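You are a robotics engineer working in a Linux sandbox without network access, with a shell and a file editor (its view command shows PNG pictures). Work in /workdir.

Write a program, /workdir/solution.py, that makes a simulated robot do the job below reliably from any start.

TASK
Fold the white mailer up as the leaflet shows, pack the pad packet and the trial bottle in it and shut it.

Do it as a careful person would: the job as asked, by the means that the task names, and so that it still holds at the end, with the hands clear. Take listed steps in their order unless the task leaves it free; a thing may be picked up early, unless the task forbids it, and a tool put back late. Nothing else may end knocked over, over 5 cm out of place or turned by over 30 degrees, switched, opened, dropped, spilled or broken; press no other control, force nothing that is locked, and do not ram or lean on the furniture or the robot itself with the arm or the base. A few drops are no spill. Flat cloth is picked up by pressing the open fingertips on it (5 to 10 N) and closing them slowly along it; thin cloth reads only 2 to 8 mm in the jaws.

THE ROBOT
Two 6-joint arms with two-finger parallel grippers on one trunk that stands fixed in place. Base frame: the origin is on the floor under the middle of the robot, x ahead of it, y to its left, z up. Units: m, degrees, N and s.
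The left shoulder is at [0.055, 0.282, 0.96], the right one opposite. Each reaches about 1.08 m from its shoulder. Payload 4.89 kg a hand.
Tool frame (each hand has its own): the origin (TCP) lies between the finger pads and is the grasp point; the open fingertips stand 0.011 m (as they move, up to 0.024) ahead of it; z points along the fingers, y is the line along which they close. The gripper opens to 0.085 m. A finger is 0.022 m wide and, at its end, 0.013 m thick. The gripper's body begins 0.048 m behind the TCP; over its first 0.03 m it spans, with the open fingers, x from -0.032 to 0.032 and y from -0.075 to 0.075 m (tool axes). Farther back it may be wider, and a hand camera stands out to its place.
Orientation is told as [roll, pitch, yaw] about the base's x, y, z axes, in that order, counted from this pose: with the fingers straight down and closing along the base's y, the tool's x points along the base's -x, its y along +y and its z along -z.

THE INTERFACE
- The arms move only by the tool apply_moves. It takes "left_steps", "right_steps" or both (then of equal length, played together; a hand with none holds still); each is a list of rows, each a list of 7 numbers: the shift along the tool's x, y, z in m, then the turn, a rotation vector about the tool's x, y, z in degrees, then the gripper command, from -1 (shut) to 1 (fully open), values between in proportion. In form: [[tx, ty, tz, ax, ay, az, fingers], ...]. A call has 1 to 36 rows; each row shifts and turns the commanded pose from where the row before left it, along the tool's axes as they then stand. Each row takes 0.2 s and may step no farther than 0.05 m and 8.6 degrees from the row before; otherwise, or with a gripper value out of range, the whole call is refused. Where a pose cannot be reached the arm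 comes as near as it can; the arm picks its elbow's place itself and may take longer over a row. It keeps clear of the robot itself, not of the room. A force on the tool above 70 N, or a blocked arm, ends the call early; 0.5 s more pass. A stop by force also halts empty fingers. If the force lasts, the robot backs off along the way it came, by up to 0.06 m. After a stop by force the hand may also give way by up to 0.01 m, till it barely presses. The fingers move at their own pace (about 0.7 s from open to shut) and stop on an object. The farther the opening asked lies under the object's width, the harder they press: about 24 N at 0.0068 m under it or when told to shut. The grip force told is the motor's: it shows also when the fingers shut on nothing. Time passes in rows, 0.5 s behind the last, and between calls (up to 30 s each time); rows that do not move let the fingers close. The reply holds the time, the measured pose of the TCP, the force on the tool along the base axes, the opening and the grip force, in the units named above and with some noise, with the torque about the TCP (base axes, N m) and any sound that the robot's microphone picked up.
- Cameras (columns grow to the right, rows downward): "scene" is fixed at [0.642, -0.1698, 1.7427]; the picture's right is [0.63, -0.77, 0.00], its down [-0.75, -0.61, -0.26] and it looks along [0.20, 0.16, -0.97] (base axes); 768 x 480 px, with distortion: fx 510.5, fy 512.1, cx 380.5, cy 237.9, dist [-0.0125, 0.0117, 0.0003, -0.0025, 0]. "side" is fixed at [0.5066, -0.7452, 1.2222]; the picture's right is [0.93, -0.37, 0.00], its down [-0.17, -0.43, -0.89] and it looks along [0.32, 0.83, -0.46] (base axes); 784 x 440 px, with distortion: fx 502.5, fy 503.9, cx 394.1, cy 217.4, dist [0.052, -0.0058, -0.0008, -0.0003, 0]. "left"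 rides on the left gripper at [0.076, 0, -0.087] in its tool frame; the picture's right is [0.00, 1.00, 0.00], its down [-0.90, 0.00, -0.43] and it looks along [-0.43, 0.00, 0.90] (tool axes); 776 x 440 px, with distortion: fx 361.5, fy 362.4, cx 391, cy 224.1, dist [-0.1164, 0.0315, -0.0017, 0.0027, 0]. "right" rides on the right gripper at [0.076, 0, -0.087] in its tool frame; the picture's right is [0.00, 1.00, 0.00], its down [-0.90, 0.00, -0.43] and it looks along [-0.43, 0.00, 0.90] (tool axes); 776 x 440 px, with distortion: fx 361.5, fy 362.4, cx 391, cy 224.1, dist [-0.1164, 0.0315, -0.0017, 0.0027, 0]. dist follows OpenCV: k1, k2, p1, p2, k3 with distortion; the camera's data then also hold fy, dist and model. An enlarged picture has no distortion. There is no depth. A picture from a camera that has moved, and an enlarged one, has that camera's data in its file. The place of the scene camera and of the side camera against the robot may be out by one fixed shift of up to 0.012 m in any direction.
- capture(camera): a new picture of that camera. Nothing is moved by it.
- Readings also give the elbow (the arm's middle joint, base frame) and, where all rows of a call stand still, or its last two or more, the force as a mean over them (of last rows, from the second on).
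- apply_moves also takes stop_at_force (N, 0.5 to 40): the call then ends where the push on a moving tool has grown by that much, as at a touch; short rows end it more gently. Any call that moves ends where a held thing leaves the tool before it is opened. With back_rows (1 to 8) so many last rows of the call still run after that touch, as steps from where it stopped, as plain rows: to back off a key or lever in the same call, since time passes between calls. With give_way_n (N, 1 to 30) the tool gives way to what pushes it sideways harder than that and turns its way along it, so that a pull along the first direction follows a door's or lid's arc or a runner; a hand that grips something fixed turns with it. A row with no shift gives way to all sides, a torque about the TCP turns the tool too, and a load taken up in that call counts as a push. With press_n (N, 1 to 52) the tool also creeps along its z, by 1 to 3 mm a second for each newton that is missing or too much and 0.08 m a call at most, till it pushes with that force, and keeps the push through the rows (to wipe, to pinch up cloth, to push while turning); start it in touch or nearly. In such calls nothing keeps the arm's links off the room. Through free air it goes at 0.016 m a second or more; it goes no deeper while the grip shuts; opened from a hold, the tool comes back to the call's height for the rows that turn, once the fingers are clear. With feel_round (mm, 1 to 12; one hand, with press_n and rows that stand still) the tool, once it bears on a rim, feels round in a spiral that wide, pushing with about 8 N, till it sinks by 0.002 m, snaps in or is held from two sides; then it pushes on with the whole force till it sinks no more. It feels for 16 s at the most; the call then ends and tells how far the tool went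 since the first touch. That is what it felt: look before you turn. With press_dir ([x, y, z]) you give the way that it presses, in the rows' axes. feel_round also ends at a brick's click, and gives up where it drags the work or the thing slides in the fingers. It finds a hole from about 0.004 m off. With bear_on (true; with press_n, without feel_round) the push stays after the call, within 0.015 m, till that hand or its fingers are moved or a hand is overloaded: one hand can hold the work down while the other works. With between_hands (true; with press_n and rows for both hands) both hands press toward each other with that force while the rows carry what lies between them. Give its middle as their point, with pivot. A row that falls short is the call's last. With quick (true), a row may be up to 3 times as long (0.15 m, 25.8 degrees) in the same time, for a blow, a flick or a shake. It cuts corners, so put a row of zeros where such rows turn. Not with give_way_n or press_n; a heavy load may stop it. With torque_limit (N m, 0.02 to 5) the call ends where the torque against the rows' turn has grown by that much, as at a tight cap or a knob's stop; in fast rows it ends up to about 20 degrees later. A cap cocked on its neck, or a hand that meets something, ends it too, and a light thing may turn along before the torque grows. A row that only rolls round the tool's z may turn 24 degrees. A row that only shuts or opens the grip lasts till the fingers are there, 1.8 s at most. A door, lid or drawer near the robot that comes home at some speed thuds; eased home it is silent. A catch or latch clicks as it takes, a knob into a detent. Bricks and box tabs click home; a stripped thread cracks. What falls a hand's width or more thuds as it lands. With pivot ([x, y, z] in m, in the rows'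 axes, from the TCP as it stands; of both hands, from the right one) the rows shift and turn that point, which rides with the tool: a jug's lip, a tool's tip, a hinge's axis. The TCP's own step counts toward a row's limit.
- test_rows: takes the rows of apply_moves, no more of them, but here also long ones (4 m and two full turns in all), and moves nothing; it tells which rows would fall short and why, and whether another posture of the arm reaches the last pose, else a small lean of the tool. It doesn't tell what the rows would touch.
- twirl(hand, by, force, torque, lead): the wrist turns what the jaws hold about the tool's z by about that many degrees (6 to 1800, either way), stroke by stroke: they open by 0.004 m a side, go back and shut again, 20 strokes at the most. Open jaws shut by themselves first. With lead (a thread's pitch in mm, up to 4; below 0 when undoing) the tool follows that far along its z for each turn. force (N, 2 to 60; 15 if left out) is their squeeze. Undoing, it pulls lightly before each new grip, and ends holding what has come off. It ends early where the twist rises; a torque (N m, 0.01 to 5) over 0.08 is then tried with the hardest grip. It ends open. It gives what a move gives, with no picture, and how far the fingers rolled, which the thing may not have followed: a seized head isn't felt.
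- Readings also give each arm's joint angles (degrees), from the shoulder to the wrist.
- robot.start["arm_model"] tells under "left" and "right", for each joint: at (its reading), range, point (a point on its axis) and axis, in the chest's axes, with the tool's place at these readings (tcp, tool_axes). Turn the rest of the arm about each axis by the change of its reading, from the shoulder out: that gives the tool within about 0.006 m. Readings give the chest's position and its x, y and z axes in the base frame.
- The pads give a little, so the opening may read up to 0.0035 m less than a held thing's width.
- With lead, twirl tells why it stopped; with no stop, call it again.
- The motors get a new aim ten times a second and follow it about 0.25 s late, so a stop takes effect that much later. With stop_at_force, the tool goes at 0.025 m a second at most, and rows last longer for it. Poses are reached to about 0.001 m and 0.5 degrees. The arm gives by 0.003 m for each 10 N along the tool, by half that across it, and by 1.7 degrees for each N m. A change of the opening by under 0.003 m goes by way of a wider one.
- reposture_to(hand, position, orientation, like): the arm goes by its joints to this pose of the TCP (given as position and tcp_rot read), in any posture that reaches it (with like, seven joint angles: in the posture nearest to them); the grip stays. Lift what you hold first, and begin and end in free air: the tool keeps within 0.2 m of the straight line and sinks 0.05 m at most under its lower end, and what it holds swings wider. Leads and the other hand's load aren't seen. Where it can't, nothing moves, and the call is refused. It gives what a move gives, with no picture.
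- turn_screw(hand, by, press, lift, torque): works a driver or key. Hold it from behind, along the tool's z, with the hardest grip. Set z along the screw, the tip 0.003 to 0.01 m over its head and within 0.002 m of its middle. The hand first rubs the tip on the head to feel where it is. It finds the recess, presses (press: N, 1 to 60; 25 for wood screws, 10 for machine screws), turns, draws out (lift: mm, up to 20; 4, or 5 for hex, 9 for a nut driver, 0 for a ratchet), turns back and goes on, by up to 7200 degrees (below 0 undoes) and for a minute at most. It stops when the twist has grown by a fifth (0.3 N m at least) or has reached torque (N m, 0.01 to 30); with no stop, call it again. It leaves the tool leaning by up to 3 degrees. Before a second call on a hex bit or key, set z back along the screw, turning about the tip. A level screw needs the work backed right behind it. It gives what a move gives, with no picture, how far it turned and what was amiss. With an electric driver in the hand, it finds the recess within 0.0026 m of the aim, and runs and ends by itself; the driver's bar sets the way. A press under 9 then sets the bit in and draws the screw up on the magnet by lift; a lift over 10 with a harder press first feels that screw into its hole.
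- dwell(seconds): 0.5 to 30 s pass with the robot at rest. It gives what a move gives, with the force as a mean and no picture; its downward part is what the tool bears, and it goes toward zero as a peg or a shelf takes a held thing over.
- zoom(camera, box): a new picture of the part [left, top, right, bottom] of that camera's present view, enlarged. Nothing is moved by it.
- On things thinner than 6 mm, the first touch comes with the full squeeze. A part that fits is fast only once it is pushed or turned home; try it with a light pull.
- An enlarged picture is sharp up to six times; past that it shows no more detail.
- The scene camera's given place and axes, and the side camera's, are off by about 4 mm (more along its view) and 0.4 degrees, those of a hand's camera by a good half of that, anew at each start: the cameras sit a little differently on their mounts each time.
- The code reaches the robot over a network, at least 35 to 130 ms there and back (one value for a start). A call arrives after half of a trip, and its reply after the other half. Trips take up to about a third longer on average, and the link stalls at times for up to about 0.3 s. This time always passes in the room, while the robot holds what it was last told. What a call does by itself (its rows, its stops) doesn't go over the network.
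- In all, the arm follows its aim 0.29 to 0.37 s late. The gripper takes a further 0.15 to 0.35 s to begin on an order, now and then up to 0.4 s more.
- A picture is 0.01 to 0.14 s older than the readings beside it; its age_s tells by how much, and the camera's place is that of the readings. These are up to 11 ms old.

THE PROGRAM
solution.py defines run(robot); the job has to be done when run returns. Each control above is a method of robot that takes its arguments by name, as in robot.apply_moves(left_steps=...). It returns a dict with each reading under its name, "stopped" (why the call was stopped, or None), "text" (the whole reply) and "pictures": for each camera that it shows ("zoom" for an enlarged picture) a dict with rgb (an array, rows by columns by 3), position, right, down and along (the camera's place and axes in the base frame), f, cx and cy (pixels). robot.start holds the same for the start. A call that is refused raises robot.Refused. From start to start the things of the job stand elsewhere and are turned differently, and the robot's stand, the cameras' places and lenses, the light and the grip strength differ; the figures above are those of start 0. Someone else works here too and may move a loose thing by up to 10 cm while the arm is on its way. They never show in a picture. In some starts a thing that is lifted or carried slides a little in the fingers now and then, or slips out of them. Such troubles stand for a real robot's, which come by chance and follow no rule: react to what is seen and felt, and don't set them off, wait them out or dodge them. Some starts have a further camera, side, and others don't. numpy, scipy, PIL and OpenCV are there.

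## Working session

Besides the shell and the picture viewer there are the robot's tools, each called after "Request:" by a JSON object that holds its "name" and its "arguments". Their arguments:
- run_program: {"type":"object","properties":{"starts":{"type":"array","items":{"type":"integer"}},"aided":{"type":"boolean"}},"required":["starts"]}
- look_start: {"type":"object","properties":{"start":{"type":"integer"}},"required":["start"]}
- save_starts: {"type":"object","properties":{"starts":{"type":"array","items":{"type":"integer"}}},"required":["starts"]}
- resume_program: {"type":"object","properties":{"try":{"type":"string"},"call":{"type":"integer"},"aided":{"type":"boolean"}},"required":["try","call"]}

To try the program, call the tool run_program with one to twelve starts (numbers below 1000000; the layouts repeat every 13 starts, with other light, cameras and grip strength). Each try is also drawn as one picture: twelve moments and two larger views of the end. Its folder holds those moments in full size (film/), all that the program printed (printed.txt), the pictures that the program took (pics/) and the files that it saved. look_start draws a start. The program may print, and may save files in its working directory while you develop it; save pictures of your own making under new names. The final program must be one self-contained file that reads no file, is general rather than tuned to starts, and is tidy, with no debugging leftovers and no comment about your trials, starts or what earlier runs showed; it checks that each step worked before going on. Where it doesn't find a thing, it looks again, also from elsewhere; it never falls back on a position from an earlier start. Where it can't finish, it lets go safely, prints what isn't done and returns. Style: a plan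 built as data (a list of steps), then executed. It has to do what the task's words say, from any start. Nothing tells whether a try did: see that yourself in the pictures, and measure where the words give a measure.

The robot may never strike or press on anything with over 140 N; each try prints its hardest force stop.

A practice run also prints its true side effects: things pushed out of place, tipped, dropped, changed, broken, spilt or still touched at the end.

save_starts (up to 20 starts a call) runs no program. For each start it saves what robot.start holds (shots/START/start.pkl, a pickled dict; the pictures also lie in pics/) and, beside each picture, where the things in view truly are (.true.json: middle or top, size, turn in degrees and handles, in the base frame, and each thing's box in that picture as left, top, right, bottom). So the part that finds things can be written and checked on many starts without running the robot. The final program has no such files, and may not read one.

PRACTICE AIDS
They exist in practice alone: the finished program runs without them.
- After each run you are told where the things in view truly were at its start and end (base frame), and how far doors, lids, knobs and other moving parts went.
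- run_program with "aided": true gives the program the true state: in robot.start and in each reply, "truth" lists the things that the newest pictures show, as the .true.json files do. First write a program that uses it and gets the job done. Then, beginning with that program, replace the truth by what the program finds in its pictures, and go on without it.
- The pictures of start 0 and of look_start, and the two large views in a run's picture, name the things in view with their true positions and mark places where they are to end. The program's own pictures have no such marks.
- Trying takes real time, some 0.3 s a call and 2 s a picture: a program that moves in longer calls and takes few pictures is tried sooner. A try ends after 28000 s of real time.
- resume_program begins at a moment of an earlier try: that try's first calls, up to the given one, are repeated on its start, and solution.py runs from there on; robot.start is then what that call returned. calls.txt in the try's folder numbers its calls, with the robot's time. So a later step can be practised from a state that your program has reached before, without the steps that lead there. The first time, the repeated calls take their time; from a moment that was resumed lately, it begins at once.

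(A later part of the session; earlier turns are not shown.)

Request:
{"name": "run_program", "arguments": {"starts": [245,250,1003,136,300,301,302,303,304,305,306,307], "aided": true}}

```text
start 245: the program ran to its end; ended at 732 s after 413 calls; force stops 0; side effects: none; picture: runs/067_start245/film.png
truly, at the start (base frame, m): white mailer middle [0.741, 0.019, 0.741], turned -62.0 degrees; pad packet middle [0.691, 0.314, 0.749], turned 68.0 degrees; white mailer inside top [0.745, 0.02, 0.742], turned -62.0 degrees; trial bottle middle [0.739, -0.337, 0.75], turned -176.0 degrees; white mailer left inner wall middle [0.653, 0.183, 0.741], turned to 0.0 degrees (shut 90.0, open 0.0); white mailer left wall top middle [0.669, 0.153, 0.741], turned to 0.0 degrees (shut 90.0, open 0.0); white mailer left outer wall middle [0.685, 0.123, 0.741], turned to -0.0 degrees (shut 90.0, open 0.0); white mailer left back ear middle [0.765, 0.152, 0.741], turned to 0.0 degrees (shut 90.0, open 0.0); white mailer right front ear middle [0.718, -0.115, 0.741], turned to -0.0 degrees (shut 90.0, open 0.0); white mailer left lid wing middle [0.844, 0.189, 0.741], turned to 0.0 degrees (shut 90.0, open 0.0); white mailer left front ear middle [0.617, 0.073, 0.741], turned to -0.0 degrees (shut 90.0, open 0.0); white mailer front wall middle [0.666, -0.022, 0.741], turned to 0.0 degrees (shut 90.0, open 0.0); white mailer right wall top middle [0.813, -0.116, 0.741], turned to 0.0 degrees (shut 90.0, open 0.0); white mailer right outer wall middle [0.797, -0.086, 0.741], turned to -0.0 degrees (shut 90.0, open 0.0); white mailer right inner wall middle [0.829, -0.146, 0.741], turned to 0.0 degrees (shut 90.0, open 0.0); white mailer back wall middle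 [0.817, 0.059, 0.741], turned to -0.0 degrees (shut 90.0, open 0.0)
truly, at the end (base frame, m): white mailer middle [0.688, 0.008, 0.741], turned -96.0 degrees; pad packet middle [0.691, 0.042, 0.751], turned -6.0 degrees; white mailer inside top [0.692, 0.007, 0.742], turned -96.0 degrees; trial bottle middle [0.685, -0.032, 0.752], turned 175.0 degrees
truly, parts that move: white mailer left inner wall turns from 90 (shut) to 0 (open) degrees: 0 at the start, 0 to 105.8 on the way, 90.5 at the end; white mailer left wall top turns from 90 (shut) to 0 (open) degrees: 0 at the start, -0.1 to 103.7 on the way, 89.2 at the end; white mailer left outer wall turns from 90 (shut) to 0 (open) degrees: -0 at the start, -0 to 90.4 on the way, 89.6 at the end; white mailer left back ear turns from 90 (shut) to 0 (open) degrees: 0 at the start, 0 to 160.8 on the way, 89.5 at the end; white mailer right front ear turns from 90 (shut) to 0 (open) degrees: -0 at the start, -0 to 163.1 on the way, 89.5 at the end; white mailer left lid wing turns from 90 (shut) to 0 (open) degrees: 0 at the start, 0 to 103.9 on the way, 88.7 at the end; white mailer left front ear turns from 90 (shut) to 0 (open) degrees: -0 at the start, -0 to 160.6 on the way, 89.5 at the end; white mailer front wall turns from 90 (shut) to 0 (open) degrees: 0 at the start, -66.2 to 90.2 on the way, 87.7 at the end
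END Bw=90 Fw=88 LBe=90 LFe=90 Liw=90 Llidwg=89 Low=90 Lwt=89 []

start 250: the program ran to its end; ended at 635 s after 359 calls; force stops 0; side effects: none; picture: runs/067_start250/film.png
truly, at the start (base frame, m): white mailer middle [0.757, -0.059, 0.741], turned -69.0 degrees; pad packet middle [0.81, 0.25, 0.749], turned -168.0 degrees; white mailer inside top [0.76, -0.057, 0.742], turned -69.0 degrees; trial bottle middle [0.771, -0.324, 0.75], turned -167.0 degrees; white mailer right front ear middle [0.716, -0.189, 0.741], turned to -0.0 degrees (shut 90.0, open 0.0); white mailer right inner wall middle [0.823, -0.233, 0.741], turned to 0.0 degrees (shut 90.0, open 0.0); white mailer right wall top middle [0.811, -0.201, 0.741], turned to 0.0 degrees (shut 90.0, open 0.0); white mailer left inner wall middle [0.691, 0.115, 0.741], turned to 0.0 degrees (shut 90.0, open 0.0); white mailer right outer wall middle [0.798, -0.169, 0.741], turned to -0.0 degrees (shut 90.0, open 0.0); white mailer left wall top middle [0.703, 0.084, 0.741], turned to 0.0 degrees (shut 90.0, open 0.0); white mailer front wall middle [0.677, -0.089, 0.741], turned to 0.0 degrees (shut 90.0, open 0.0); white mailer left outer wall middle [0.715, 0.052, 0.741], turned to -0.0 degrees (shut 90.0, open 0.0); white mailer left back ear middle [0.797, 0.071, 0.741], turned to 0.0 degrees (shut 90.0, open 0.0); white mailer left lid wing middle [0.88, 0.097, 0.741], turned to 0.0 degrees (shut 90.0, open 0.0); white mailer right back ear middle [0.873, -0.129, 0.741], turned to 0.0 degrees (shut 90.0, open 0.0); white mailer left front ear middle [0.64, 0.012, 0.741], turned to -0.0 degrees (shut 90.0, open 0.0)
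truly, at the end (base frame, m): white mailer middle [0.686, 0.001, 0.741], turned -93.0 degrees; pad packet middle [0.69, 0.034, 0.751], turned 177.0 degrees; white mailer inside top [0.69, 0.001, 0.742], turned -93.0 degrees; trial bottle middle [0.687, -0.037, 0.752], turned 175.0 degrees
truly, parts that move: white mailer right front ear turns from 90 (shut) to 0 (open) degrees: -0 at the start, -0 to 163.9 on the way, 89.5 at the end; white mailer right inner wall turns from 90 (shut) to 0 (open) degrees: 0 at the start, 0 to 105.4 on the way, 90.3 at the end; white mailer right wall top turns from 90 (shut) to 0 (open) degrees: 0 at the start, 0 to 103.7 on the way, 89 at the end; white mailer left inner wall turns from 90 (shut) to 0 (open) degrees: 0 at the start, 0 to 107 on the way, 91.3 at the end; white mailer right outer wall turns from 90 (shut) to 0 (open) degrees: -0 at the start, -3.8 to 90.4 on the way, 89.6 at the end; white mailer left wall top turns from 90 (shut) to 0 (open) degrees: 0 at the start, 0 to 101.7 on the way, 88.3 at the end; white mailer front wall turns from 90 (shut) to 0 (open) degrees: 0 at the start, -70.3 to 90.1 on the way, 88.6 at the end; white mailer left outer wall turns from 90 (shut) to 0 (open) degrees: -0 at the start, -0.2 to 90.7 on the way, 89.6 at the end
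END Bw=90 Fw=89 LBe=90 LFe=90 Liw=91 Llidwg=89 Low=90 Lwt=88 []

start 1003: the program ran to its end; ended at 617 s after 353 calls; force stops 0; side effects: none; picture: runs/067_start1003/film.png
truly, at the start (base frame, m): white mailer middle [0.828, -0.017, 0.741], turned 51.0 degrees; pad packet middle [0.726, 0.37, 0.749], turned -160.0 degrees; white mailer inside top [0.825, -0.014, 0.742], turned 51.0 degrees; trial bottle middle [0.856, -0.351, 0.75], turned 33.0 degrees; white mailer tuck flap middle [0.633, 0.141, 0.741], turned to -0.0 degrees (shut 90.0, open 0.0); white mailer right lid wing middle [0.759, 0.17, 0.741], turned to 0.0 degrees (shut 90.0, open 0.0); white mailer lid middle [0.696, 0.09, 0.741], turned to -0.0 degrees (shut 90.0, open 0.0); white mailer left lid wing middle [0.631, 0.012, 0.741], turned to 0.0 degrees (shut 90.0, open 0.0); white mailer right back ear middle [0.83, 0.119, 0.741], turned to 0.0 degrees (shut 90.0, open 0.0); white mailer back wall middle [0.761, 0.037, 0.741], turned to -0.0 degrees (shut 90.0, open 0.0)
truly, at the end (base frame, m): white mailer middle [0.683, -0.003, 0.741], turned -91.0 degrees; pad packet middle [0.686, 0.03, 0.751], turned 179.0 degrees; white mailer inside top [0.687, -0.003, 0.742], turned -91.0 degrees; trial bottle middle [0.681, -0.041, 0.752], turned -2.0 degrees
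truly, parts that move: white mailer tuck flap turns from 90 (shut) to 0 (open) degrees: -0 at the start, -0 to 119.5 on the way, 88.9 at the end; white mailer right lid wing turns from 90 (shut) to 0 (open) degrees: 0 at the start, 0 to 172 on the way, 89.1 at the end; white mailer lid turns from 90 (shut) to 0 (open) degrees: -0 at the start, -0.9 to 90.6 on the way, 90.6 at the end; white mailer left lid wing turns from 90 (shut) to 0 (open) degrees: 0 at the start, 0 to 108.2 on the way, 88.7 at the end; white mailer right back ear turns from 90 (shut) to 0 (open) degrees: 0 at the start, -4 to 161.3 on the way, 89.5 at the end; white mailer back wall turns from 90 (shut) to 0 (open) degrees: -0 at the start, -0.1 to 145.6 on the way, 90.6 at the end; white mailer left inner wall turns from 90 (shut) to 0 (open) degrees: 0 at the start, -0.1 to 105.4 on the way, 92.1 at the end; white mailer left wall top turns from 90 (shut) to 0 (open) degrees: 0 at the start, 0 to 102.9 on the way, 87.6 at the end
END Bw=91 Fw=88 LBe=90 LFe=90 Liw=92 Llidwg=89 Low=90 Lwt=88 []

start 136: the program ran to its end; ended at 700 s after 384 calls; force stops 0; side effects: none; picture: runs/067_start136/film.png
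truly, at the start (base frame, m): white mailer middle [0.787, 0.079, 0.741], turned -67.0 degrees; pad packet middle [0.725, 0.424, 0.749], turned 166.0 degrees; white mailer inside top [0.791, 0.08, 0.742], turned -67.0 degrees; trial bottle middle [0.794, -0.194, 0.75], turned -30.0 degrees; white mailer right front ear middle [0.753, -0.053, 0.741], turned to -0.0 degrees (shut 90.0, open 0.0); white mailer left inner wall middle [0.714, 0.25, 0.741], turned to 0.0 degrees (shut 90.0, open 0.0); white mailer front wall middle [0.709, 0.045, 0.741], turned to 0.0 degrees (shut 90.0, open 0.0); white mailer left wall top middle [0.727, 0.219, 0.741], turned to 0.0 degrees (shut 90.0, open 0.0); white mailer left front ear middle [0.668, 0.144, 0.741], turned to -0.0 degrees (shut 90.0, open 0.0); white mailer left outer wall middle [0.741, 0.187, 0.741], turned to -0.0 degrees (shut 90.0, open 0.0); white mailer right outer wall middle [0.834, -0.03, 0.741], turned to -0.0 degrees (shut 90.0, open 0.0); white mailer right wall top middle [0.847, -0.061, 0.741], turned to 0.0 degrees (shut 90.0, open 0.0); white mailer right inner wall middle [0.861, -0.092, 0.741], turned to 0.0 degrees (shut 90.0, open 0.0); white mailer left back ear middle [0.822, 0.21, 0.741], turned to 0.0 degrees (shut 90.0, open 0.0)
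truly, at the end (base frame, m): white mailer middle [0.688, 0.001, 0.741], turned -92.0 degrees; pad packet middle [0.689, 0.034, 0.751], turned 178.0 degrees; white mailer inside top [0.692, 0.0, 0.742], turned -92.0 degrees; trial bottle middle [0.687, -0.036, 0.752], turned -2.0 degrees
truly, parts that move: white mailer right front ear turns from 90 (shut) to 0 (open) degrees: -0 at the start, -0 to 168.1 on the way, 89.5 at the end; white mailer left inner wall turns from 90 (shut) to 0 (open) degrees: 0 at the start, 0 to 104.6 on the way, 91 at the end; white mailer front wall turns from 90 (shut) to 0 (open) degrees: 0 at the start, -67.4 to 90.6 on the way, 87.7 at the end; white mailer left wall top turns from 90 (shut) to 0 (open) degrees: 0 at the start, 0 to 104.1 on the way, 88.7 at the end; white mailer left front ear turns from 90 (shut) to 0 (open) degrees: -0 at the start, -0 to 167.9 on the way, 89.5 at the end; white mailer left outer wall turns from 90 (shut) to 0 (open) degrees: -0 at the start, -0.1 to 90.4 on the way, 89.6 at the end; white mailer right outer wall turns from 90 (shut) to 0 (open) degrees: -0 at the start, -3.9 to 90.4 on the way, 89.6 at the end; white mailer right wall top turns from 90 (shut) to 0 (open) degrees: 0 at the start, 0 to 92 on the way, 87.5 at the end
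END Bw=91 Fw=88 LBe=90 LFe=90 Liw=91 Llidwg=89 Low=90 Lwt=89 []

start 300: the program ran to its end; ended at 681 s after 379 calls; force stops 0; side effects: none; picture: runs/067_start300/film.png
truly, at the start (base frame, m): white mailer middle [0.768, -0.104, 0.741], turned -130.0 degrees; pad packet middle [0.708, 0.136, 0.749], turned 163.0 degrees; white mailer inside top [0.771, -0.106, 0.742], turned -130.0 degrees; trial bottle middle [0.752, -0.415, 0.75], turned -88.0 degrees; white mailer right inner wall middle [0.648, -0.246, 0.741], turned to 0.0 degrees (shut 90.0, open 0.0); white mailer front wall middle [0.702, -0.049, 0.741], turned to 0.0 degrees (shut 90.0, open 0.0); white mailer right wall top middle [0.67, -0.22, 0.741], turned to 0.0 degrees (shut 90.0, open 0.0); white mailer left front ear middle [0.772, 0.032, 0.741], turned to -0.0 degrees (shut 90.0, open 0.0); white mailer right back ear middle [0.763, -0.239, 0.741], turned to 0.0 degrees (shut 90.0, open 0.0); white mailer right front ear middle [0.635, -0.132, 0.741], turned to -0.0 degrees (shut 90.0, open 0.0); white mailer right outer wall middle [0.692, -0.194, 0.741], turned to -0.0 degrees (shut 90.0, open 0.0); white mailer right lid wing middle [0.833, -0.291, 0.741], turned to 0.0 degrees (shut 90.0, open 0.0); white mailer left outer wall middle [0.844, -0.013, 0.741], turned to -0.0 degrees (shut 90.0, open 0.0); white mailer left wall top middle [0.866, 0.013, 0.741], turned to 0.0 degrees (shut 90.0, open 0.0); white mailer left inner wall middle [0.887, 0.039, 0.741], turned to 0.0 degrees (shut 90.0, open 0.0)
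truly, at the end (base frame, m): white mailer middle [0.687, 0.001, 0.741], turned -93.0 degrees; pad packet middle [0.691, 0.035, 0.751], turned 177.0 degrees; white mailer inside top [0.691, 0.001, 0.742], turned -93.0 degrees; trial bottle middle [0.686, -0.038, 0.752], turned -1.0 degrees
truly, parts that move: white mailer right inner wall turns from 90 (shut) to 0 (open) degrees: 0 at the start, 0 to 104.9 on the way, 90.4 at the end; white mailer front wall turns from 90 (shut) to 0 (open) degrees: 0 at the start, -67.5 to 90.2 on the way, 87.8 at the end; white mailer right wall top turns from 90 (shut) to 0 (open) degrees: 0 at the start, -0.1 to 104 on the way, 88.9 at the end; white mailer left front ear turns from 90 (shut) to 0 (open) degrees: -0 at the start, -0 to 167.4 on the way, 89.5 at the end; white mailer right back ear turns from 90 (shut) to 0 (open) degrees: 0 at the start, -4 to 159.5 on the way, 89.5 at the end; white mailer right front ear turns from 90 (shut) to 0 (open) degrees: -0 at the start, -0 to 164.5 on the way, 89.5 at the end; white mailer right outer wall turns from 90 (shut) to 0 (open) degrees: -0 at the start, -3.8 to 90.4 on the way, 89.6 at the end; white mailer right lid wing turns from 90 (shut) to 0 (open) degrees: 0 at the start, 0 to 172 on the way, 89.1 at the end
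END Bw=90 Fw=88 LBe=90 LFe=90 Liw=92 Llidwg=89 Low=90 Lwt=88 []

start 301: the program ran to its end; ended at 630 s after 358 calls; force stops 0; side effects: none; picture: runs/067_start301/film.png
truly, at the start (base frame, m): white mailer middle [0.828, -0.017, 0.741], turned 51.0 degrees; pad packet middle [0.726, 0.37, 0.749], turned -160.0 degrees; white mailer inside top [0.825, -0.014, 0.742], turned 51.0 degrees; trial bottle middle [0.856, -0.351, 0.75], turned 33.0 degrees; white mailer tuck flap middle [0.633, 0.141, 0.741], turned to -0.0 degrees (shut 90.0, open 0.0); white mailer left inner wall middle [0.711, -0.161, 0.741], turned to 0.0 degrees (shut 90.0, open 0.0); white mailer lid middle [0.696, 0.09, 0.741], turned to -0.0 degrees (shut 90.0, open 0.0); white mailer right lid wing middle [0.759, 0.17, 0.741], turned to 0.0 degrees (shut 90.0, open 0.0); white mailer left wall top middle [0.732, -0.135, 0.741], turned to 0.0 degrees (shut 90.0, open 0.0); white mailer left lid wing middle [0.631, 0.012, 0.741], turned to 0.0 degrees (shut 90.0, open 0.0); white mailer left front ear middle [0.826, -0.153, 0.741], turned to -0.0 degrees (shut 90.0, open 0.0); white mailer left outer wall middle [0.754, -0.108, 0.741], turned to -0.0 degrees (shut 90.0, open 0.0); white mailer back wall middle [0.761, 0.037, 0.741], turned to -0.0 degrees (shut 90.0, open 0.0); white mailer right back ear middle [0.83, 0.119, 0.741], turned to 0.0 degrees (shut 90.0, open 0.0); white mailer left back ear middle [0.695, -0.047, 0.741], turned to 0.0 degrees (shut 90.0, open 0.0); white mailer front wall middle [0.894, -0.071, 0.741], turned to 0.0 degrees (shut 90.0, open 0.0)
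truly, at the end (base frame, m): white mailer middle [0.681, 0.006, 0.741], turned -91.0 degrees; pad packet middle [0.682, 0.043, 0.751], turned 179.0 degrees; white mailer inside top [0.685, 0.006, 0.742], turned -91.0 degrees; trial bottle middle [0.681, -0.032, 0.752], turned 1.0 degrees
truly, parts that move: white mailer tuck flap turns from 90 (shut) to 0 (open) degrees: -0 at the start, -0 to 115.9 on the way, 89.3 at the end; white mailer left inner wall turns from 90 (shut) to 0 (open) degrees: 0 at the start, 0 to 105.1 on the way, 90.7 at the end; white mailer lid turns from 90 (shut) to 0 (open) degrees: -0 at the start, -0.9 to 90.1 on the way, 90.1 at the end; white mailer right lid wing turns from 90 (shut) to 0 (open) degrees: 0 at the start, 0 to 172 on the way, 89.1 at the end; white mailer left wall top turns from 90 (shut) to 0 (open) degrees: 0 at the start, 0 to 103.5 on the way, 89 at the end; white mailer left lid wing turns from 90 (shut) to 0 (open) degrees: 0 at the start, 0 to 104.9 on the way, 88.7 at the end; white mailer left front ear turns from 90 (shut) to 0 (open) degrees: -0 at the start, -0 to 163.4 on the way, 89.5 at the end; white mailer left outer wall turns from 90 (shut) to 0 (open) degrees: -0 at the start, -0.1 to 90.4 on the way, 89.6 at the end
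END Bw=90 Fw=87 LBe=90 LFe=90 Liw=91 Llidwg=89 Low=90 Lwt=89 []

start 302: the program ran to its end; ended at 660 s after 361 calls; force stops 0; side effects: none; picture: runs/067_start302/film.png
truly, at the start (base frame, m): white mailer middle [0.757, -0.059, 0.741], turned -69.0 degrees; pad packet middle [0.81, 0.25, 0.749], turned -168.0 degrees; white mailer inside top [0.76, -0.057, 0.742], turned -69.0 degrees; trial bottle middle [0.771, -0.324, 0.75], turned -167.0 degrees; white mailer right front ear middle [0.716, -0.189, 0.741], turned to -0.0 degrees (shut 90.0, open 0.0); white mailer left inner wall middle [0.691, 0.115, 0.741], turned to 0.0 degrees (shut 90.0, open 0.0); white mailer front wall middle [0.677, -0.089, 0.741], turned to 0.0 degrees (shut 90.0, open 0.0); white mailer left wall top middle [0.703, 0.084, 0.741], turned to 0.0 degrees (shut 90.0, open 0.0); white mailer right wall top middle [0.811, -0.201, 0.741], turned to 0.0 degrees (shut 90.0, open 0.0); white mailer right outer wall middle [0.798, -0.169, 0.741], turned to -0.0 degrees (shut 90.0, open 0.0); white mailer right inner wall middle [0.823, -0.233, 0.741], turned to 0.0 degrees (shut 90.0, open 0.0); white mailer left outer wall middle [0.715, 0.052, 0.741], turned to -0.0 degrees (shut 90.0, open 0.0); white mailer left front ear middle [0.64, 0.012, 0.741], turned to -0.0 degrees (shut 90.0, open 0.0); white mailer left back ear middle [0.797, 0.071, 0.741], turned to 0.0 degrees (shut 90.0, open 0.0); white mailer right back ear middle [0.873, -0.129, 0.741], turned to 0.0 degrees (shut 90.0, open 0.0); white mailer left lid wing middle [0.88, 0.097, 0.741], turned to 0.0 degrees (shut 90.0, open 0.0)
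truly, at the end (base frame, m): white mailer middle [0.684, 0.004, 0.741], turned -92.0 degrees; pad packet middle [0.686, 0.039, 0.751], turned 178.0 degrees; white mailer inside top [0.688, 0.004, 0.742], turned -92.0 degrees; trial bottle middle [0.686, -0.032, 0.752], turned 176.0 degrees
truly, parts that move: white mailer right front ear turns from 90 (shut) to 0 (open) degrees: -0 at the start, -0 to 162.2 on the way, 89.5 at the end; white mailer left inner wall turns from 90 (shut) to 0 (open) degrees: 0 at the start, 0 to 106.7 on the way, 91.5 at the end; white mailer front wall turns from 90 (shut) to 0 (open) degrees: 0 at the start, -66.6 to 91 on the way, 88.6 at the end; white mailer left wall top turns from 90 (shut) to 0 (open) degrees: 0 at the start, 0 to 103.5 on the way, 88.2 at the end; white mailer right wall top turns from 90 (shut) to 0 (open) degrees: 0 at the start, 0 to 103.9 on the way, 89 at the end; white mailer right outer wall turns from 90 (shut) to 0 (open) degrees: -0 at the start, -3.8 to 90.4 on the way, 89.6 at the end; white mailer right inner wall turns from 90 (shut) to 0 (open) degrees: 0 at the start, 0 to 105.4 on the way, 90.4 at the end; white mailer left outer wall turns from 90 (shut) to 0 (open) degrees: -0 at the start, -0 to 90.4 on the way, 89.6 at the end
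END Bw=90 Fw=89 LBe=90 LFe=90 Liw=92 Llidwg=89 Low=90 Lwt=88 []

start 303: the program ran to its end; ended at 644 s after 367 calls; force stops 0; side effects: none; picture: runs/067_start303/film.png
truly, at the start (base frame, m): white mailer middle [0.749, 0.106, 0.741], turned -92.0 degrees; pad packet middle [0.916, 0.352, 0.749], turned -1.0 degrees; white mailer inside top [0.753, 0.106, 0.742], turned -92.0 degrees; trial bottle middle [0.661, -0.228, 0.75], turned -73.0 degrees; white mailer left inner wall middle [0.755, 0.292, 0.741], turned to 0.0 degrees (shut 90.0, open 0.0); white mailer left wall top middle [0.754, 0.259, 0.741], turned to 0.0 degrees (shut 90.0, open 0.0); white mailer left front ear middle [0.668, 0.216, 0.741], turned to -0.0 degrees (shut 90.0, open 0.0); white mailer left outer wall middle [0.753, 0.224, 0.741], turned to -0.0 degrees (shut 90.0, open 0.0); white mailer left back ear middle [0.836, 0.211, 0.741], turned to 0.0 degrees (shut 90.0, open 0.0); white mailer front wall middle [0.664, 0.109, 0.741], turned to 0.0 degrees (shut 90.0, open 0.0); white mailer right inner wall middle [0.743, -0.08, 0.741], turned to 0.0 degrees (shut 90.0, open 0.0); white mailer right wall top middle [0.744, -0.046, 0.741], turned to 0.0 degrees (shut 90.0, open 0.0); white mailer back wall middle [0.834, 0.104, 0.741], turned to -0.0 degrees (shut 90.0, open 0.0); white mailer left lid wing middle [0.923, 0.202, 0.741], turned to 0.0 degrees (shut 90.0, open 0.0); white mailer right front ear middle [0.662, 0.002, 0.741], turned to -0.0 degrees (shut 90.0, open 0.0); white mailer right outer wall middle [0.745, -0.012, 0.741], turned to -0.0 degrees (shut 90.0, open 0.0)
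truly, at the end (base frame, m): white mailer middle [0.684, 0.006, 0.741], turned -92.0 degrees; pad packet middle [0.685, 0.041, 0.751], turned -2.0 degrees; white mailer inside top [0.688, 0.006, 0.742], turned -92.0 degrees; trial bottle middle [0.685, -0.032, 0.752], turned -3.0 degrees
truly, parts that move: white mailer left inner wall turns from 90 (shut) to 0 (open) degrees: 0 at the start, 0 to 107.1 on the way, 91.7 at the end; white mailer left wall top turns from 90 (shut) to 0 (open) degrees: 0 at the start, 0 to 104 on the way, 88 at the end; white mailer left front ear turns from 90 (shut) to 0 (open) degrees: -0 at the start, -0 to 160.8 on the way, 89.5 at the end; white mailer left outer wall turns from 90 (shut) to 0 (open) degrees: -0 at the start, -0 to 90.4 on the way, 89.6 at the end; white mailer left back ear turns from 90 (shut) to 0 (open) degrees: 0 at the start, 0 to 161.6 on the way, 89.5 at the end; white mailer front wall turns from 90 (shut) to 0 (open) degrees: 0 at the start, -65.8 to 90.2 on the way, 87.9 at the end; white mailer right inner wall turns from 90 (shut) to 0 (open) degrees: 0 at the start, -0.1 to 103.6 on the way, 91.3 at the end; white mailer right wall top turns from 90 (shut) to 0 (open) degrees: 0 at the start, 0 to 103.9 on the way, 88 at the end
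END Bw=90 Fw=88 LBe=90 LFe=90 Liw=92 Llidwg=89 Low=90 Lwt=88 []

start 304: the program ran to its end; ended at 700 s after 387 calls; force stops 0; side effects: none; picture: runs/067_start304/film.png
truly, at the start (base frame, m): white mailer middle [0.802, -0.09, 0.741], turned 42.0 degrees; pad packet middle [0.775, 0.238, 0.749], turned -36.0 degrees; white mailer inside top [0.799, -0.087, 0.742], turned 42.0 degrees; trial bottle middle [0.985, -0.239, 0.75], turned -35.0 degrees; white mailer tuck flap middle [0.635, 0.098, 0.741], turned to -0.0 degrees (shut 90.0, open 0.0); white mailer lid middle [0.689, 0.037, 0.741], turned to -0.0 degrees (shut 90.0, open 0.0); white mailer right lid wing middle [0.764, 0.105, 0.741], turned to 0.0 degrees (shut 90.0, open 0.0); white mailer left inner wall middle [0.663, -0.214, 0.741], turned to -0.0 degrees (shut 90.0, open 0.0); white mailer left wall top middle [0.688, -0.191, 0.741], turned to -0.0 degrees (shut 90.0, open 0.0); white mailer left lid wing middle [0.613, -0.03, 0.741], turned to 0.0 degrees (shut 90.0, open 0.0); white mailer left outer wall middle [0.714, -0.168, 0.741], turned to -0.0 degrees (shut 90.0, open 0.0); white mailer left back ear middle [0.666, -0.099, 0.741], turned to 0.0 degrees (shut 90.0, open 0.0); white mailer left front ear middle [0.778, -0.224, 0.741], turned to -0.0 degrees (shut 90.0, open 0.0); white mailer back wall middle [0.745, -0.026, 0.741], turned to -0.0 degrees (shut 90.0, open 0.0); white mailer right back ear middle [0.826, 0.044, 0.741], turned to 0.0 degrees (shut 90.0, open 0.0); white mailer front wall middle [0.858, -0.154, 0.741], turned to 0.0 degrees (shut 90.0, open 0.0)
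truly, at the end (base frame, m): white mailer middle [0.731, 0.005, 0.741], turned -90.0 degrees; pad packet middle [0.732, 0.039, 0.751], turned 1.0 degrees; white mailer inside top [0.735, 0.005, 0.742], turned -90.0 degrees; trial bottle middle [0.732, -0.033, 0.752], turned 1.0 degrees
truly, parts that move: white mailer tuck flap turns from 90 (shut) to 0 (open) degrees: -0 at the start, -0 to 116.4 on the way, 89.3 at the end; white mailer lid turns from 90 (shut) to 0 (open) degrees: -0 at the start, -0.8 to 90.1 on the way, 90.1 at the end; white mailer right lid wing turns from 90 (shut) to 0 (open) degrees: 0 at the start, 0 to 172 on the way, 89.1 at the end; white mailer left inner wall turns from 90 (shut) to 0 (open) degrees: -0 at the start, -0.1 to 106.4 on the way, 91.7 at the end; white mailer left wall top turns from 90 (shut) to 0 (open) degrees: -0 at the start, -0.1 to 102.8 on the way, 87.9 at the end; white mailer left lid wing turns from 90 (shut) to 0 (open) degrees: 0 at the start, 0 to 108.7 on the way, 88.7 at the end; white mailer left outer wall turns from 90 (shut) to 0 (open) degrees: -0 at the start, -0 to 90.4 on the way, 89.6 at the end; white mailer left back ear turns from 90 (shut) to 0 (open) degrees: 0 at the start, 0 to 158.3 on the way, 89.5 at the end
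END Bw=90 Fw=88 LBe=90 LFe=90 Liw=92 Llidwg=89 Low=90 Lwt=88 []

start 305: the program ran to its end; ended at 632 s after 355 calls; force stops 0; side effects: none; picture: runs/067_start305/film.png
truly, at the start (base frame, m): white mailer middle [0.787, 0.079, 0.741], turned -67.0 degrees; pad packet middle [0.725, 0.424, 0.749], turned 166.0 degrees; white mailer inside top [0.791, 0.08, 0.742], turned -67.0 degrees; trial bottle middle [0.794, -0.194, 0.75], turned -30.0 degrees; white mailer left inner wall middle [0.714, 0.25, 0.741], turned to 0.0 degrees (shut 90.0, open 0.0); white mailer left wall top middle [0.727, 0.219, 0.741], turned to 0.0 degrees (shut 90.0, open 0.0); white mailer left front ear middle [0.668, 0.144, 0.741], turned to -0.0 degrees (shut 90.0, open 0.0); white mailer left outer wall middle [0.741, 0.187, 0.741], turned to -0.0 degrees (shut 90.0, open 0.0)
truly, at the end (base frame, m): white mailer middle [0.68, 0.003, 0.741], turned -91.0 degrees; pad packet middle [0.681, 0.036, 0.751], turned 180.0 degrees; white mailer inside top [0.684, 0.003, 0.742], turned -91.0 degrees; trial bottle middle [0.68, -0.037, 0.752], turned -1.0 degrees
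truly, parts that move: white mailer left inner wall turns from 90 (shut) to 0 (open) degrees: 0 at the start, 0 to 105.7 on the way, 91.5 at the end; white mailer left wall top turns from 90 (shut) to 0 (open) degrees: 0 at the start, 0 to 103.7 on the way, 88.2 at the end; white mailer left front ear turns from 90 (shut) to 0 (open) degrees: -0 at the start, -0 to 169.8 on the way, 89.5 at the end; white mailer left outer wall turns from 90 (shut) to 0 (open) degrees: -0 at the start, -0 to 90.4 on the way, 89.6 at the end; white mailer front wall turns from 90 (shut) to 0 (open) degrees: 0 at the start, -67.4 to 89.8 on the way, 88 at the end; white mailer right front ear turns from 90 (shut) to 0 (open) degrees: -0 at the start, -0 to 166.4 on the way, 89.5 at the end; white mailer left back ear turns from 90 (shut) to 0 (open) degrees: 0 at the start, 0 to 157.5 on the way, 89.5 at the end; white mailer back wall turns from 90 (shut) to 0 (open) degrees: -0 at the start, -0 to 145.6 on the way, 90.2 at the end
END Bw=90 Fw=88 LBe=90 LFe=90 Liw=92 Llidwg=89 Low=90 Lwt=88 []

start 306: the program ran to its end; ended at 684 s after 376 calls; force stops 0; side effects: none; picture: runs/067_start306/film.png
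truly, at the start (base frame, m): white mailer middle [0.73, -0.014, 0.741], turned -75.0 degrees; pad packet middle [0.825, 0.251, 0.749], turned -54.0 degrees; white mailer inside top [0.734, -0.013, 0.742], turned -75.0 degrees; trial bottle middle [0.737, -0.279, 0.75], turned 171.0 degrees; white mailer right front ear middle [0.678, -0.14, 0.741], turned to -0.0 degrees (shut 90.0, open 0.0); white mailer right inner wall middle [0.78, -0.194, 0.741], turned to 0.0 degrees (shut 90.0, open 0.0); white mailer right wall top middle [0.771, -0.161, 0.741], turned to 0.0 degrees (shut 90.0, open 0.0); white mailer right outer wall middle [0.762, -0.128, 0.741], turned to -0.0 degrees (shut 90.0, open 0.0); white mailer front wall middle [0.648, -0.037, 0.741], turned to 0.0 degrees (shut 90.0, open 0.0); white mailer right back ear middle [0.84, -0.095, 0.741], turned to 0.0 degrees (shut 90.0, open 0.0); white mailer left inner wall middle [0.681, 0.165, 0.741], turned to 0.0 degrees (shut 90.0, open 0.0); white mailer left front ear middle [0.621, 0.067, 0.741], turned to -0.0 degrees (shut 90.0, open 0.0); white mailer left wall top middle [0.69, 0.133, 0.741], turned to 0.0 degrees (shut 90.0, open 0.0); white mailer left outer wall middle [0.699, 0.1, 0.741], turned to -0.0 degrees (shut 90.0, open 0.0); white mailer back wall middle [0.813, 0.009, 0.741], turned to -0.0 degrees (shut 90.0, open 0.0); white mailer right lid wing middle [0.922, -0.067, 0.741], turned to 0.0 degrees (shut 90.0, open 0.0)
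truly, at the end (base frame, m): white mailer middle [0.683, 0.001, 0.741], turned -92.0 degrees; pad packet middle [0.686, 0.034, 0.751], turned -1.0 degrees; white mailer inside top [0.687, 0.001, 0.742], turned -92.0 degrees; trial bottle middle [0.685, -0.038, 0.752], turned 177.0 degrees
truly, parts that move: white mailer right front ear turns from 90 (shut) to 0 (open) degrees: -0 at the start, -0 to 162.4 on the way, 89.5 at the end; white mailer right inner wall turns from 90 (shut) to 0 (open) degrees: 0 at the start, 0 to 104.8 on the way, 91.2 at the end; white mailer right wall top turns from 90 (shut) to 0 (open) degrees: 0 at the start, 0 to 103.4 on the way, 88.2 at the end; white mailer right outer wall turns from 90 (shut) to 0 (open) degrees: -0 at the start, -4 to 90.4 on the way, 89.6 at the end; white mailer front wall turns from 90 (shut) to 0 (open) degrees: 0 at the start, -66.5 to 89.8 on the way, 88.3 at the end; white mailer right back ear turns from 90 (shut) to 0 (open) degrees: 0 at the start, -3.7 to 163.5 on the way, 89.5 at the end; white mailer left inner wall turns from 90 (shut) to 0 (open) degrees: 0 at the start, 0 to 105.3 on the way, 91.1 at the end; white mailer left front ear turns from 90 (shut) to 0 (open) degrees: -0 at the start, -0 to 161.2 on the way, 89.5 at the end
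END Bw=91 Fw=88 LBe=90 LFe=90 Liw=91 Llidwg=89 Low=90 Lwt=89 []

start 307: the program ran to its end; ended at 621 s after 358 calls; force stops 0; side effects: none; picture: runs/067_start307/film.png
truly, at the start (base frame, m): white mailer middle [0.748, -0.065, 0.741], turned -50.0 degrees; pad packet middle [0.857, 0.282, 0.749], turned 23.0 degrees; white mailer inside top [0.751, -0.062, 0.742], turned -50.0 degrees; trial bottle middle [0.779, -0.39, 0.75], turned -33.0 degrees; white mailer left inner wall middle [0.629, 0.079, 0.741], turned to 0.0 degrees (shut 90.0, open 0.0); white mailer left wall top middle [0.651, 0.053, 0.741], turned to 0.0 degrees (shut 90.0, open 0.0); white mailer front wall middle [0.682, -0.119, 0.741], turned to 0.0 degrees (shut 90.0, open 0.0); white mailer left outer wall middle [0.673, 0.026, 0.741], turned to -0.0 degrees (shut 90.0, open 0.0); white mailer right front ear middle [0.751, -0.2, 0.741], turned to -0.0 degrees (shut 90.0, open 0.0); white mailer left front ear middle [0.615, -0.035, 0.741], turned to -0.0 degrees (shut 90.0, open 0.0); white mailer left back ear middle [0.744, 0.071, 0.741], turned to 0.0 degrees (shut 90.0, open 0.0); white mailer right outer wall middle [0.823, -0.156, 0.741], turned to -0.0 degrees (shut 90.0, open 0.0); white mailer left lid wing middle [0.815, 0.122, 0.741], turned to 0.0 degrees (shut 90.0, open 0.0); white mailer right wall top middle [0.845, -0.182, 0.741], turned to 0.0 degrees (shut 90.0, open 0.0); white mailer right inner wall middle [0.866, -0.208, 0.741], turned to 0.0 degrees (shut 90.0, open 0.0)
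truly, at the end (base frame, m): white mailer middle [0.685, 0.0, 0.741], turned -91.0 degrees; pad packet middle [0.686, 0.035, 0.751], turned -1.0 degrees; white mailer inside top [0.689, 0.0, 0.742], turned -91.0 degrees; trial bottle middle [0.685, -0.039, 0.752], turned -1.0 degrees
truly, parts that move: white mailer left inner wall turns from 90 (shut) to 0 (open) degrees: 0 at the start, 0 to 105 on the way, 91 at the end; white mailer left wall top turns from 90 (shut) to 0 (open) degrees: 0 at the start, 0 to 103.3 on the way, 88.7 at the end; white mailer front wall turns from 90 (shut) to 0 (open) degrees: 0 at the start, -69.4 to 90 on the way, 88.9 at the end; white mailer left outer wall turns from 90 (shut) to 0 (open) degrees: -0 at the start, -0 to 90.4 on the way, 89.6 at the end; white mailer right front ear turns from 90 (shut) to 0 (open) degrees: -0 at the start, -0 to 164.1 on the way, 89.5 at the end; white mailer left front ear turns from 90 (shut) to 0 (open) degrees: -0 at the start, -0 to 167.3 on the way, 89.5 at the end; white mailer left back ear turns from 90 (shut) to 0 (open) degrees: 0 at the start, 0 to 159.6 on the way, 89.5 at the end; white mailer right outer wall turns from 90 (shut) to 0 (open) degrees: -0 at the start, -3.8 to 90.4 on the way, 89.6 at the end
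END Bw=90 Fw=89 LBe=90 LFe=90 Liw=91 Llidwg=89 Low=90 Lwt=89 []
```

```bash
cd /workdir && python3 sum.py 67 && wc src/*.py && cat mk.sh
```

```text
start1003 looks 120051110211120331120120000011100 4:F14 5:F14,F14 16:touch 27:F16
start136 looks 120031110211130331120120000011100 3:touch 4:F14 5:F17,F17,F17 15:touch 16:touch 23:left 27:F15
start245 looks 120031110211120531120120000011100 2:touch 3:touch 15:left 16:touch
start250 looks 120021110211120331120120000011100 2:touch 5:F15,F16,F18 15:touch 16:touch
start300 looks 120031110211120331120120000011100 2:touch 3:left,touch 5:F14,F14 13:q0.35[-1 0 0] 15:left,touch 16:touch
start301 looks 120051110211120331120120000011100 5:F15,F16,F17 15:touch 16:touch
start302 looks 120021110211120331120120000011100 3:touch 4:F16,F15 15:touch 16:touch
start303 looks 120031110211120331120120000011100 2:touch 3:touch 5:F14 15:touch 16:touch 27:F15
start304 looks 120051110211120331120120000011100 3:touch 4:F13,F14,F14,F14 5:F14,F16 15:touch 16:touch
start305 looks 120031110211120331120120000011100 3:touch 5:F16,F15,F14 15:touch 16:touch 27:F14
start306 looks 120021110211120331120120000011100 15:touch 16:touch 23:left
start307 looks 120031110211120331120120000011100 2:touch 5:F17,F15,F17 16:touch
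  199   928  7116 src/a_base.py
  239  1613 12953 src/b_vision.py
  128   633  5670 src/c_arms.py
   52   344  2691 src/d_align.py
  128   938  6422 src/e_poses.py
  740  4077 38081 src/f_job.py
   50   276  2354 src/g_plan.py
 1536  8809 75287 total
#!/bin/sh
# mk.sh final | dev [stop] [trace dict] [extra python line]
cd /workdir; cat src/*.py > work.py; cp work.py solution.py
if [ "$1" = dev ]; then echo "STOP=${2:-99}" >> solution.py; echo "TRACE={$3}" >> solution.py; echo "$4" >> solution.py; cat harness.py >> solution.py; fi
python3 -m pyflakes work.py 2>/dev/null; python3 -c "import solution"
```

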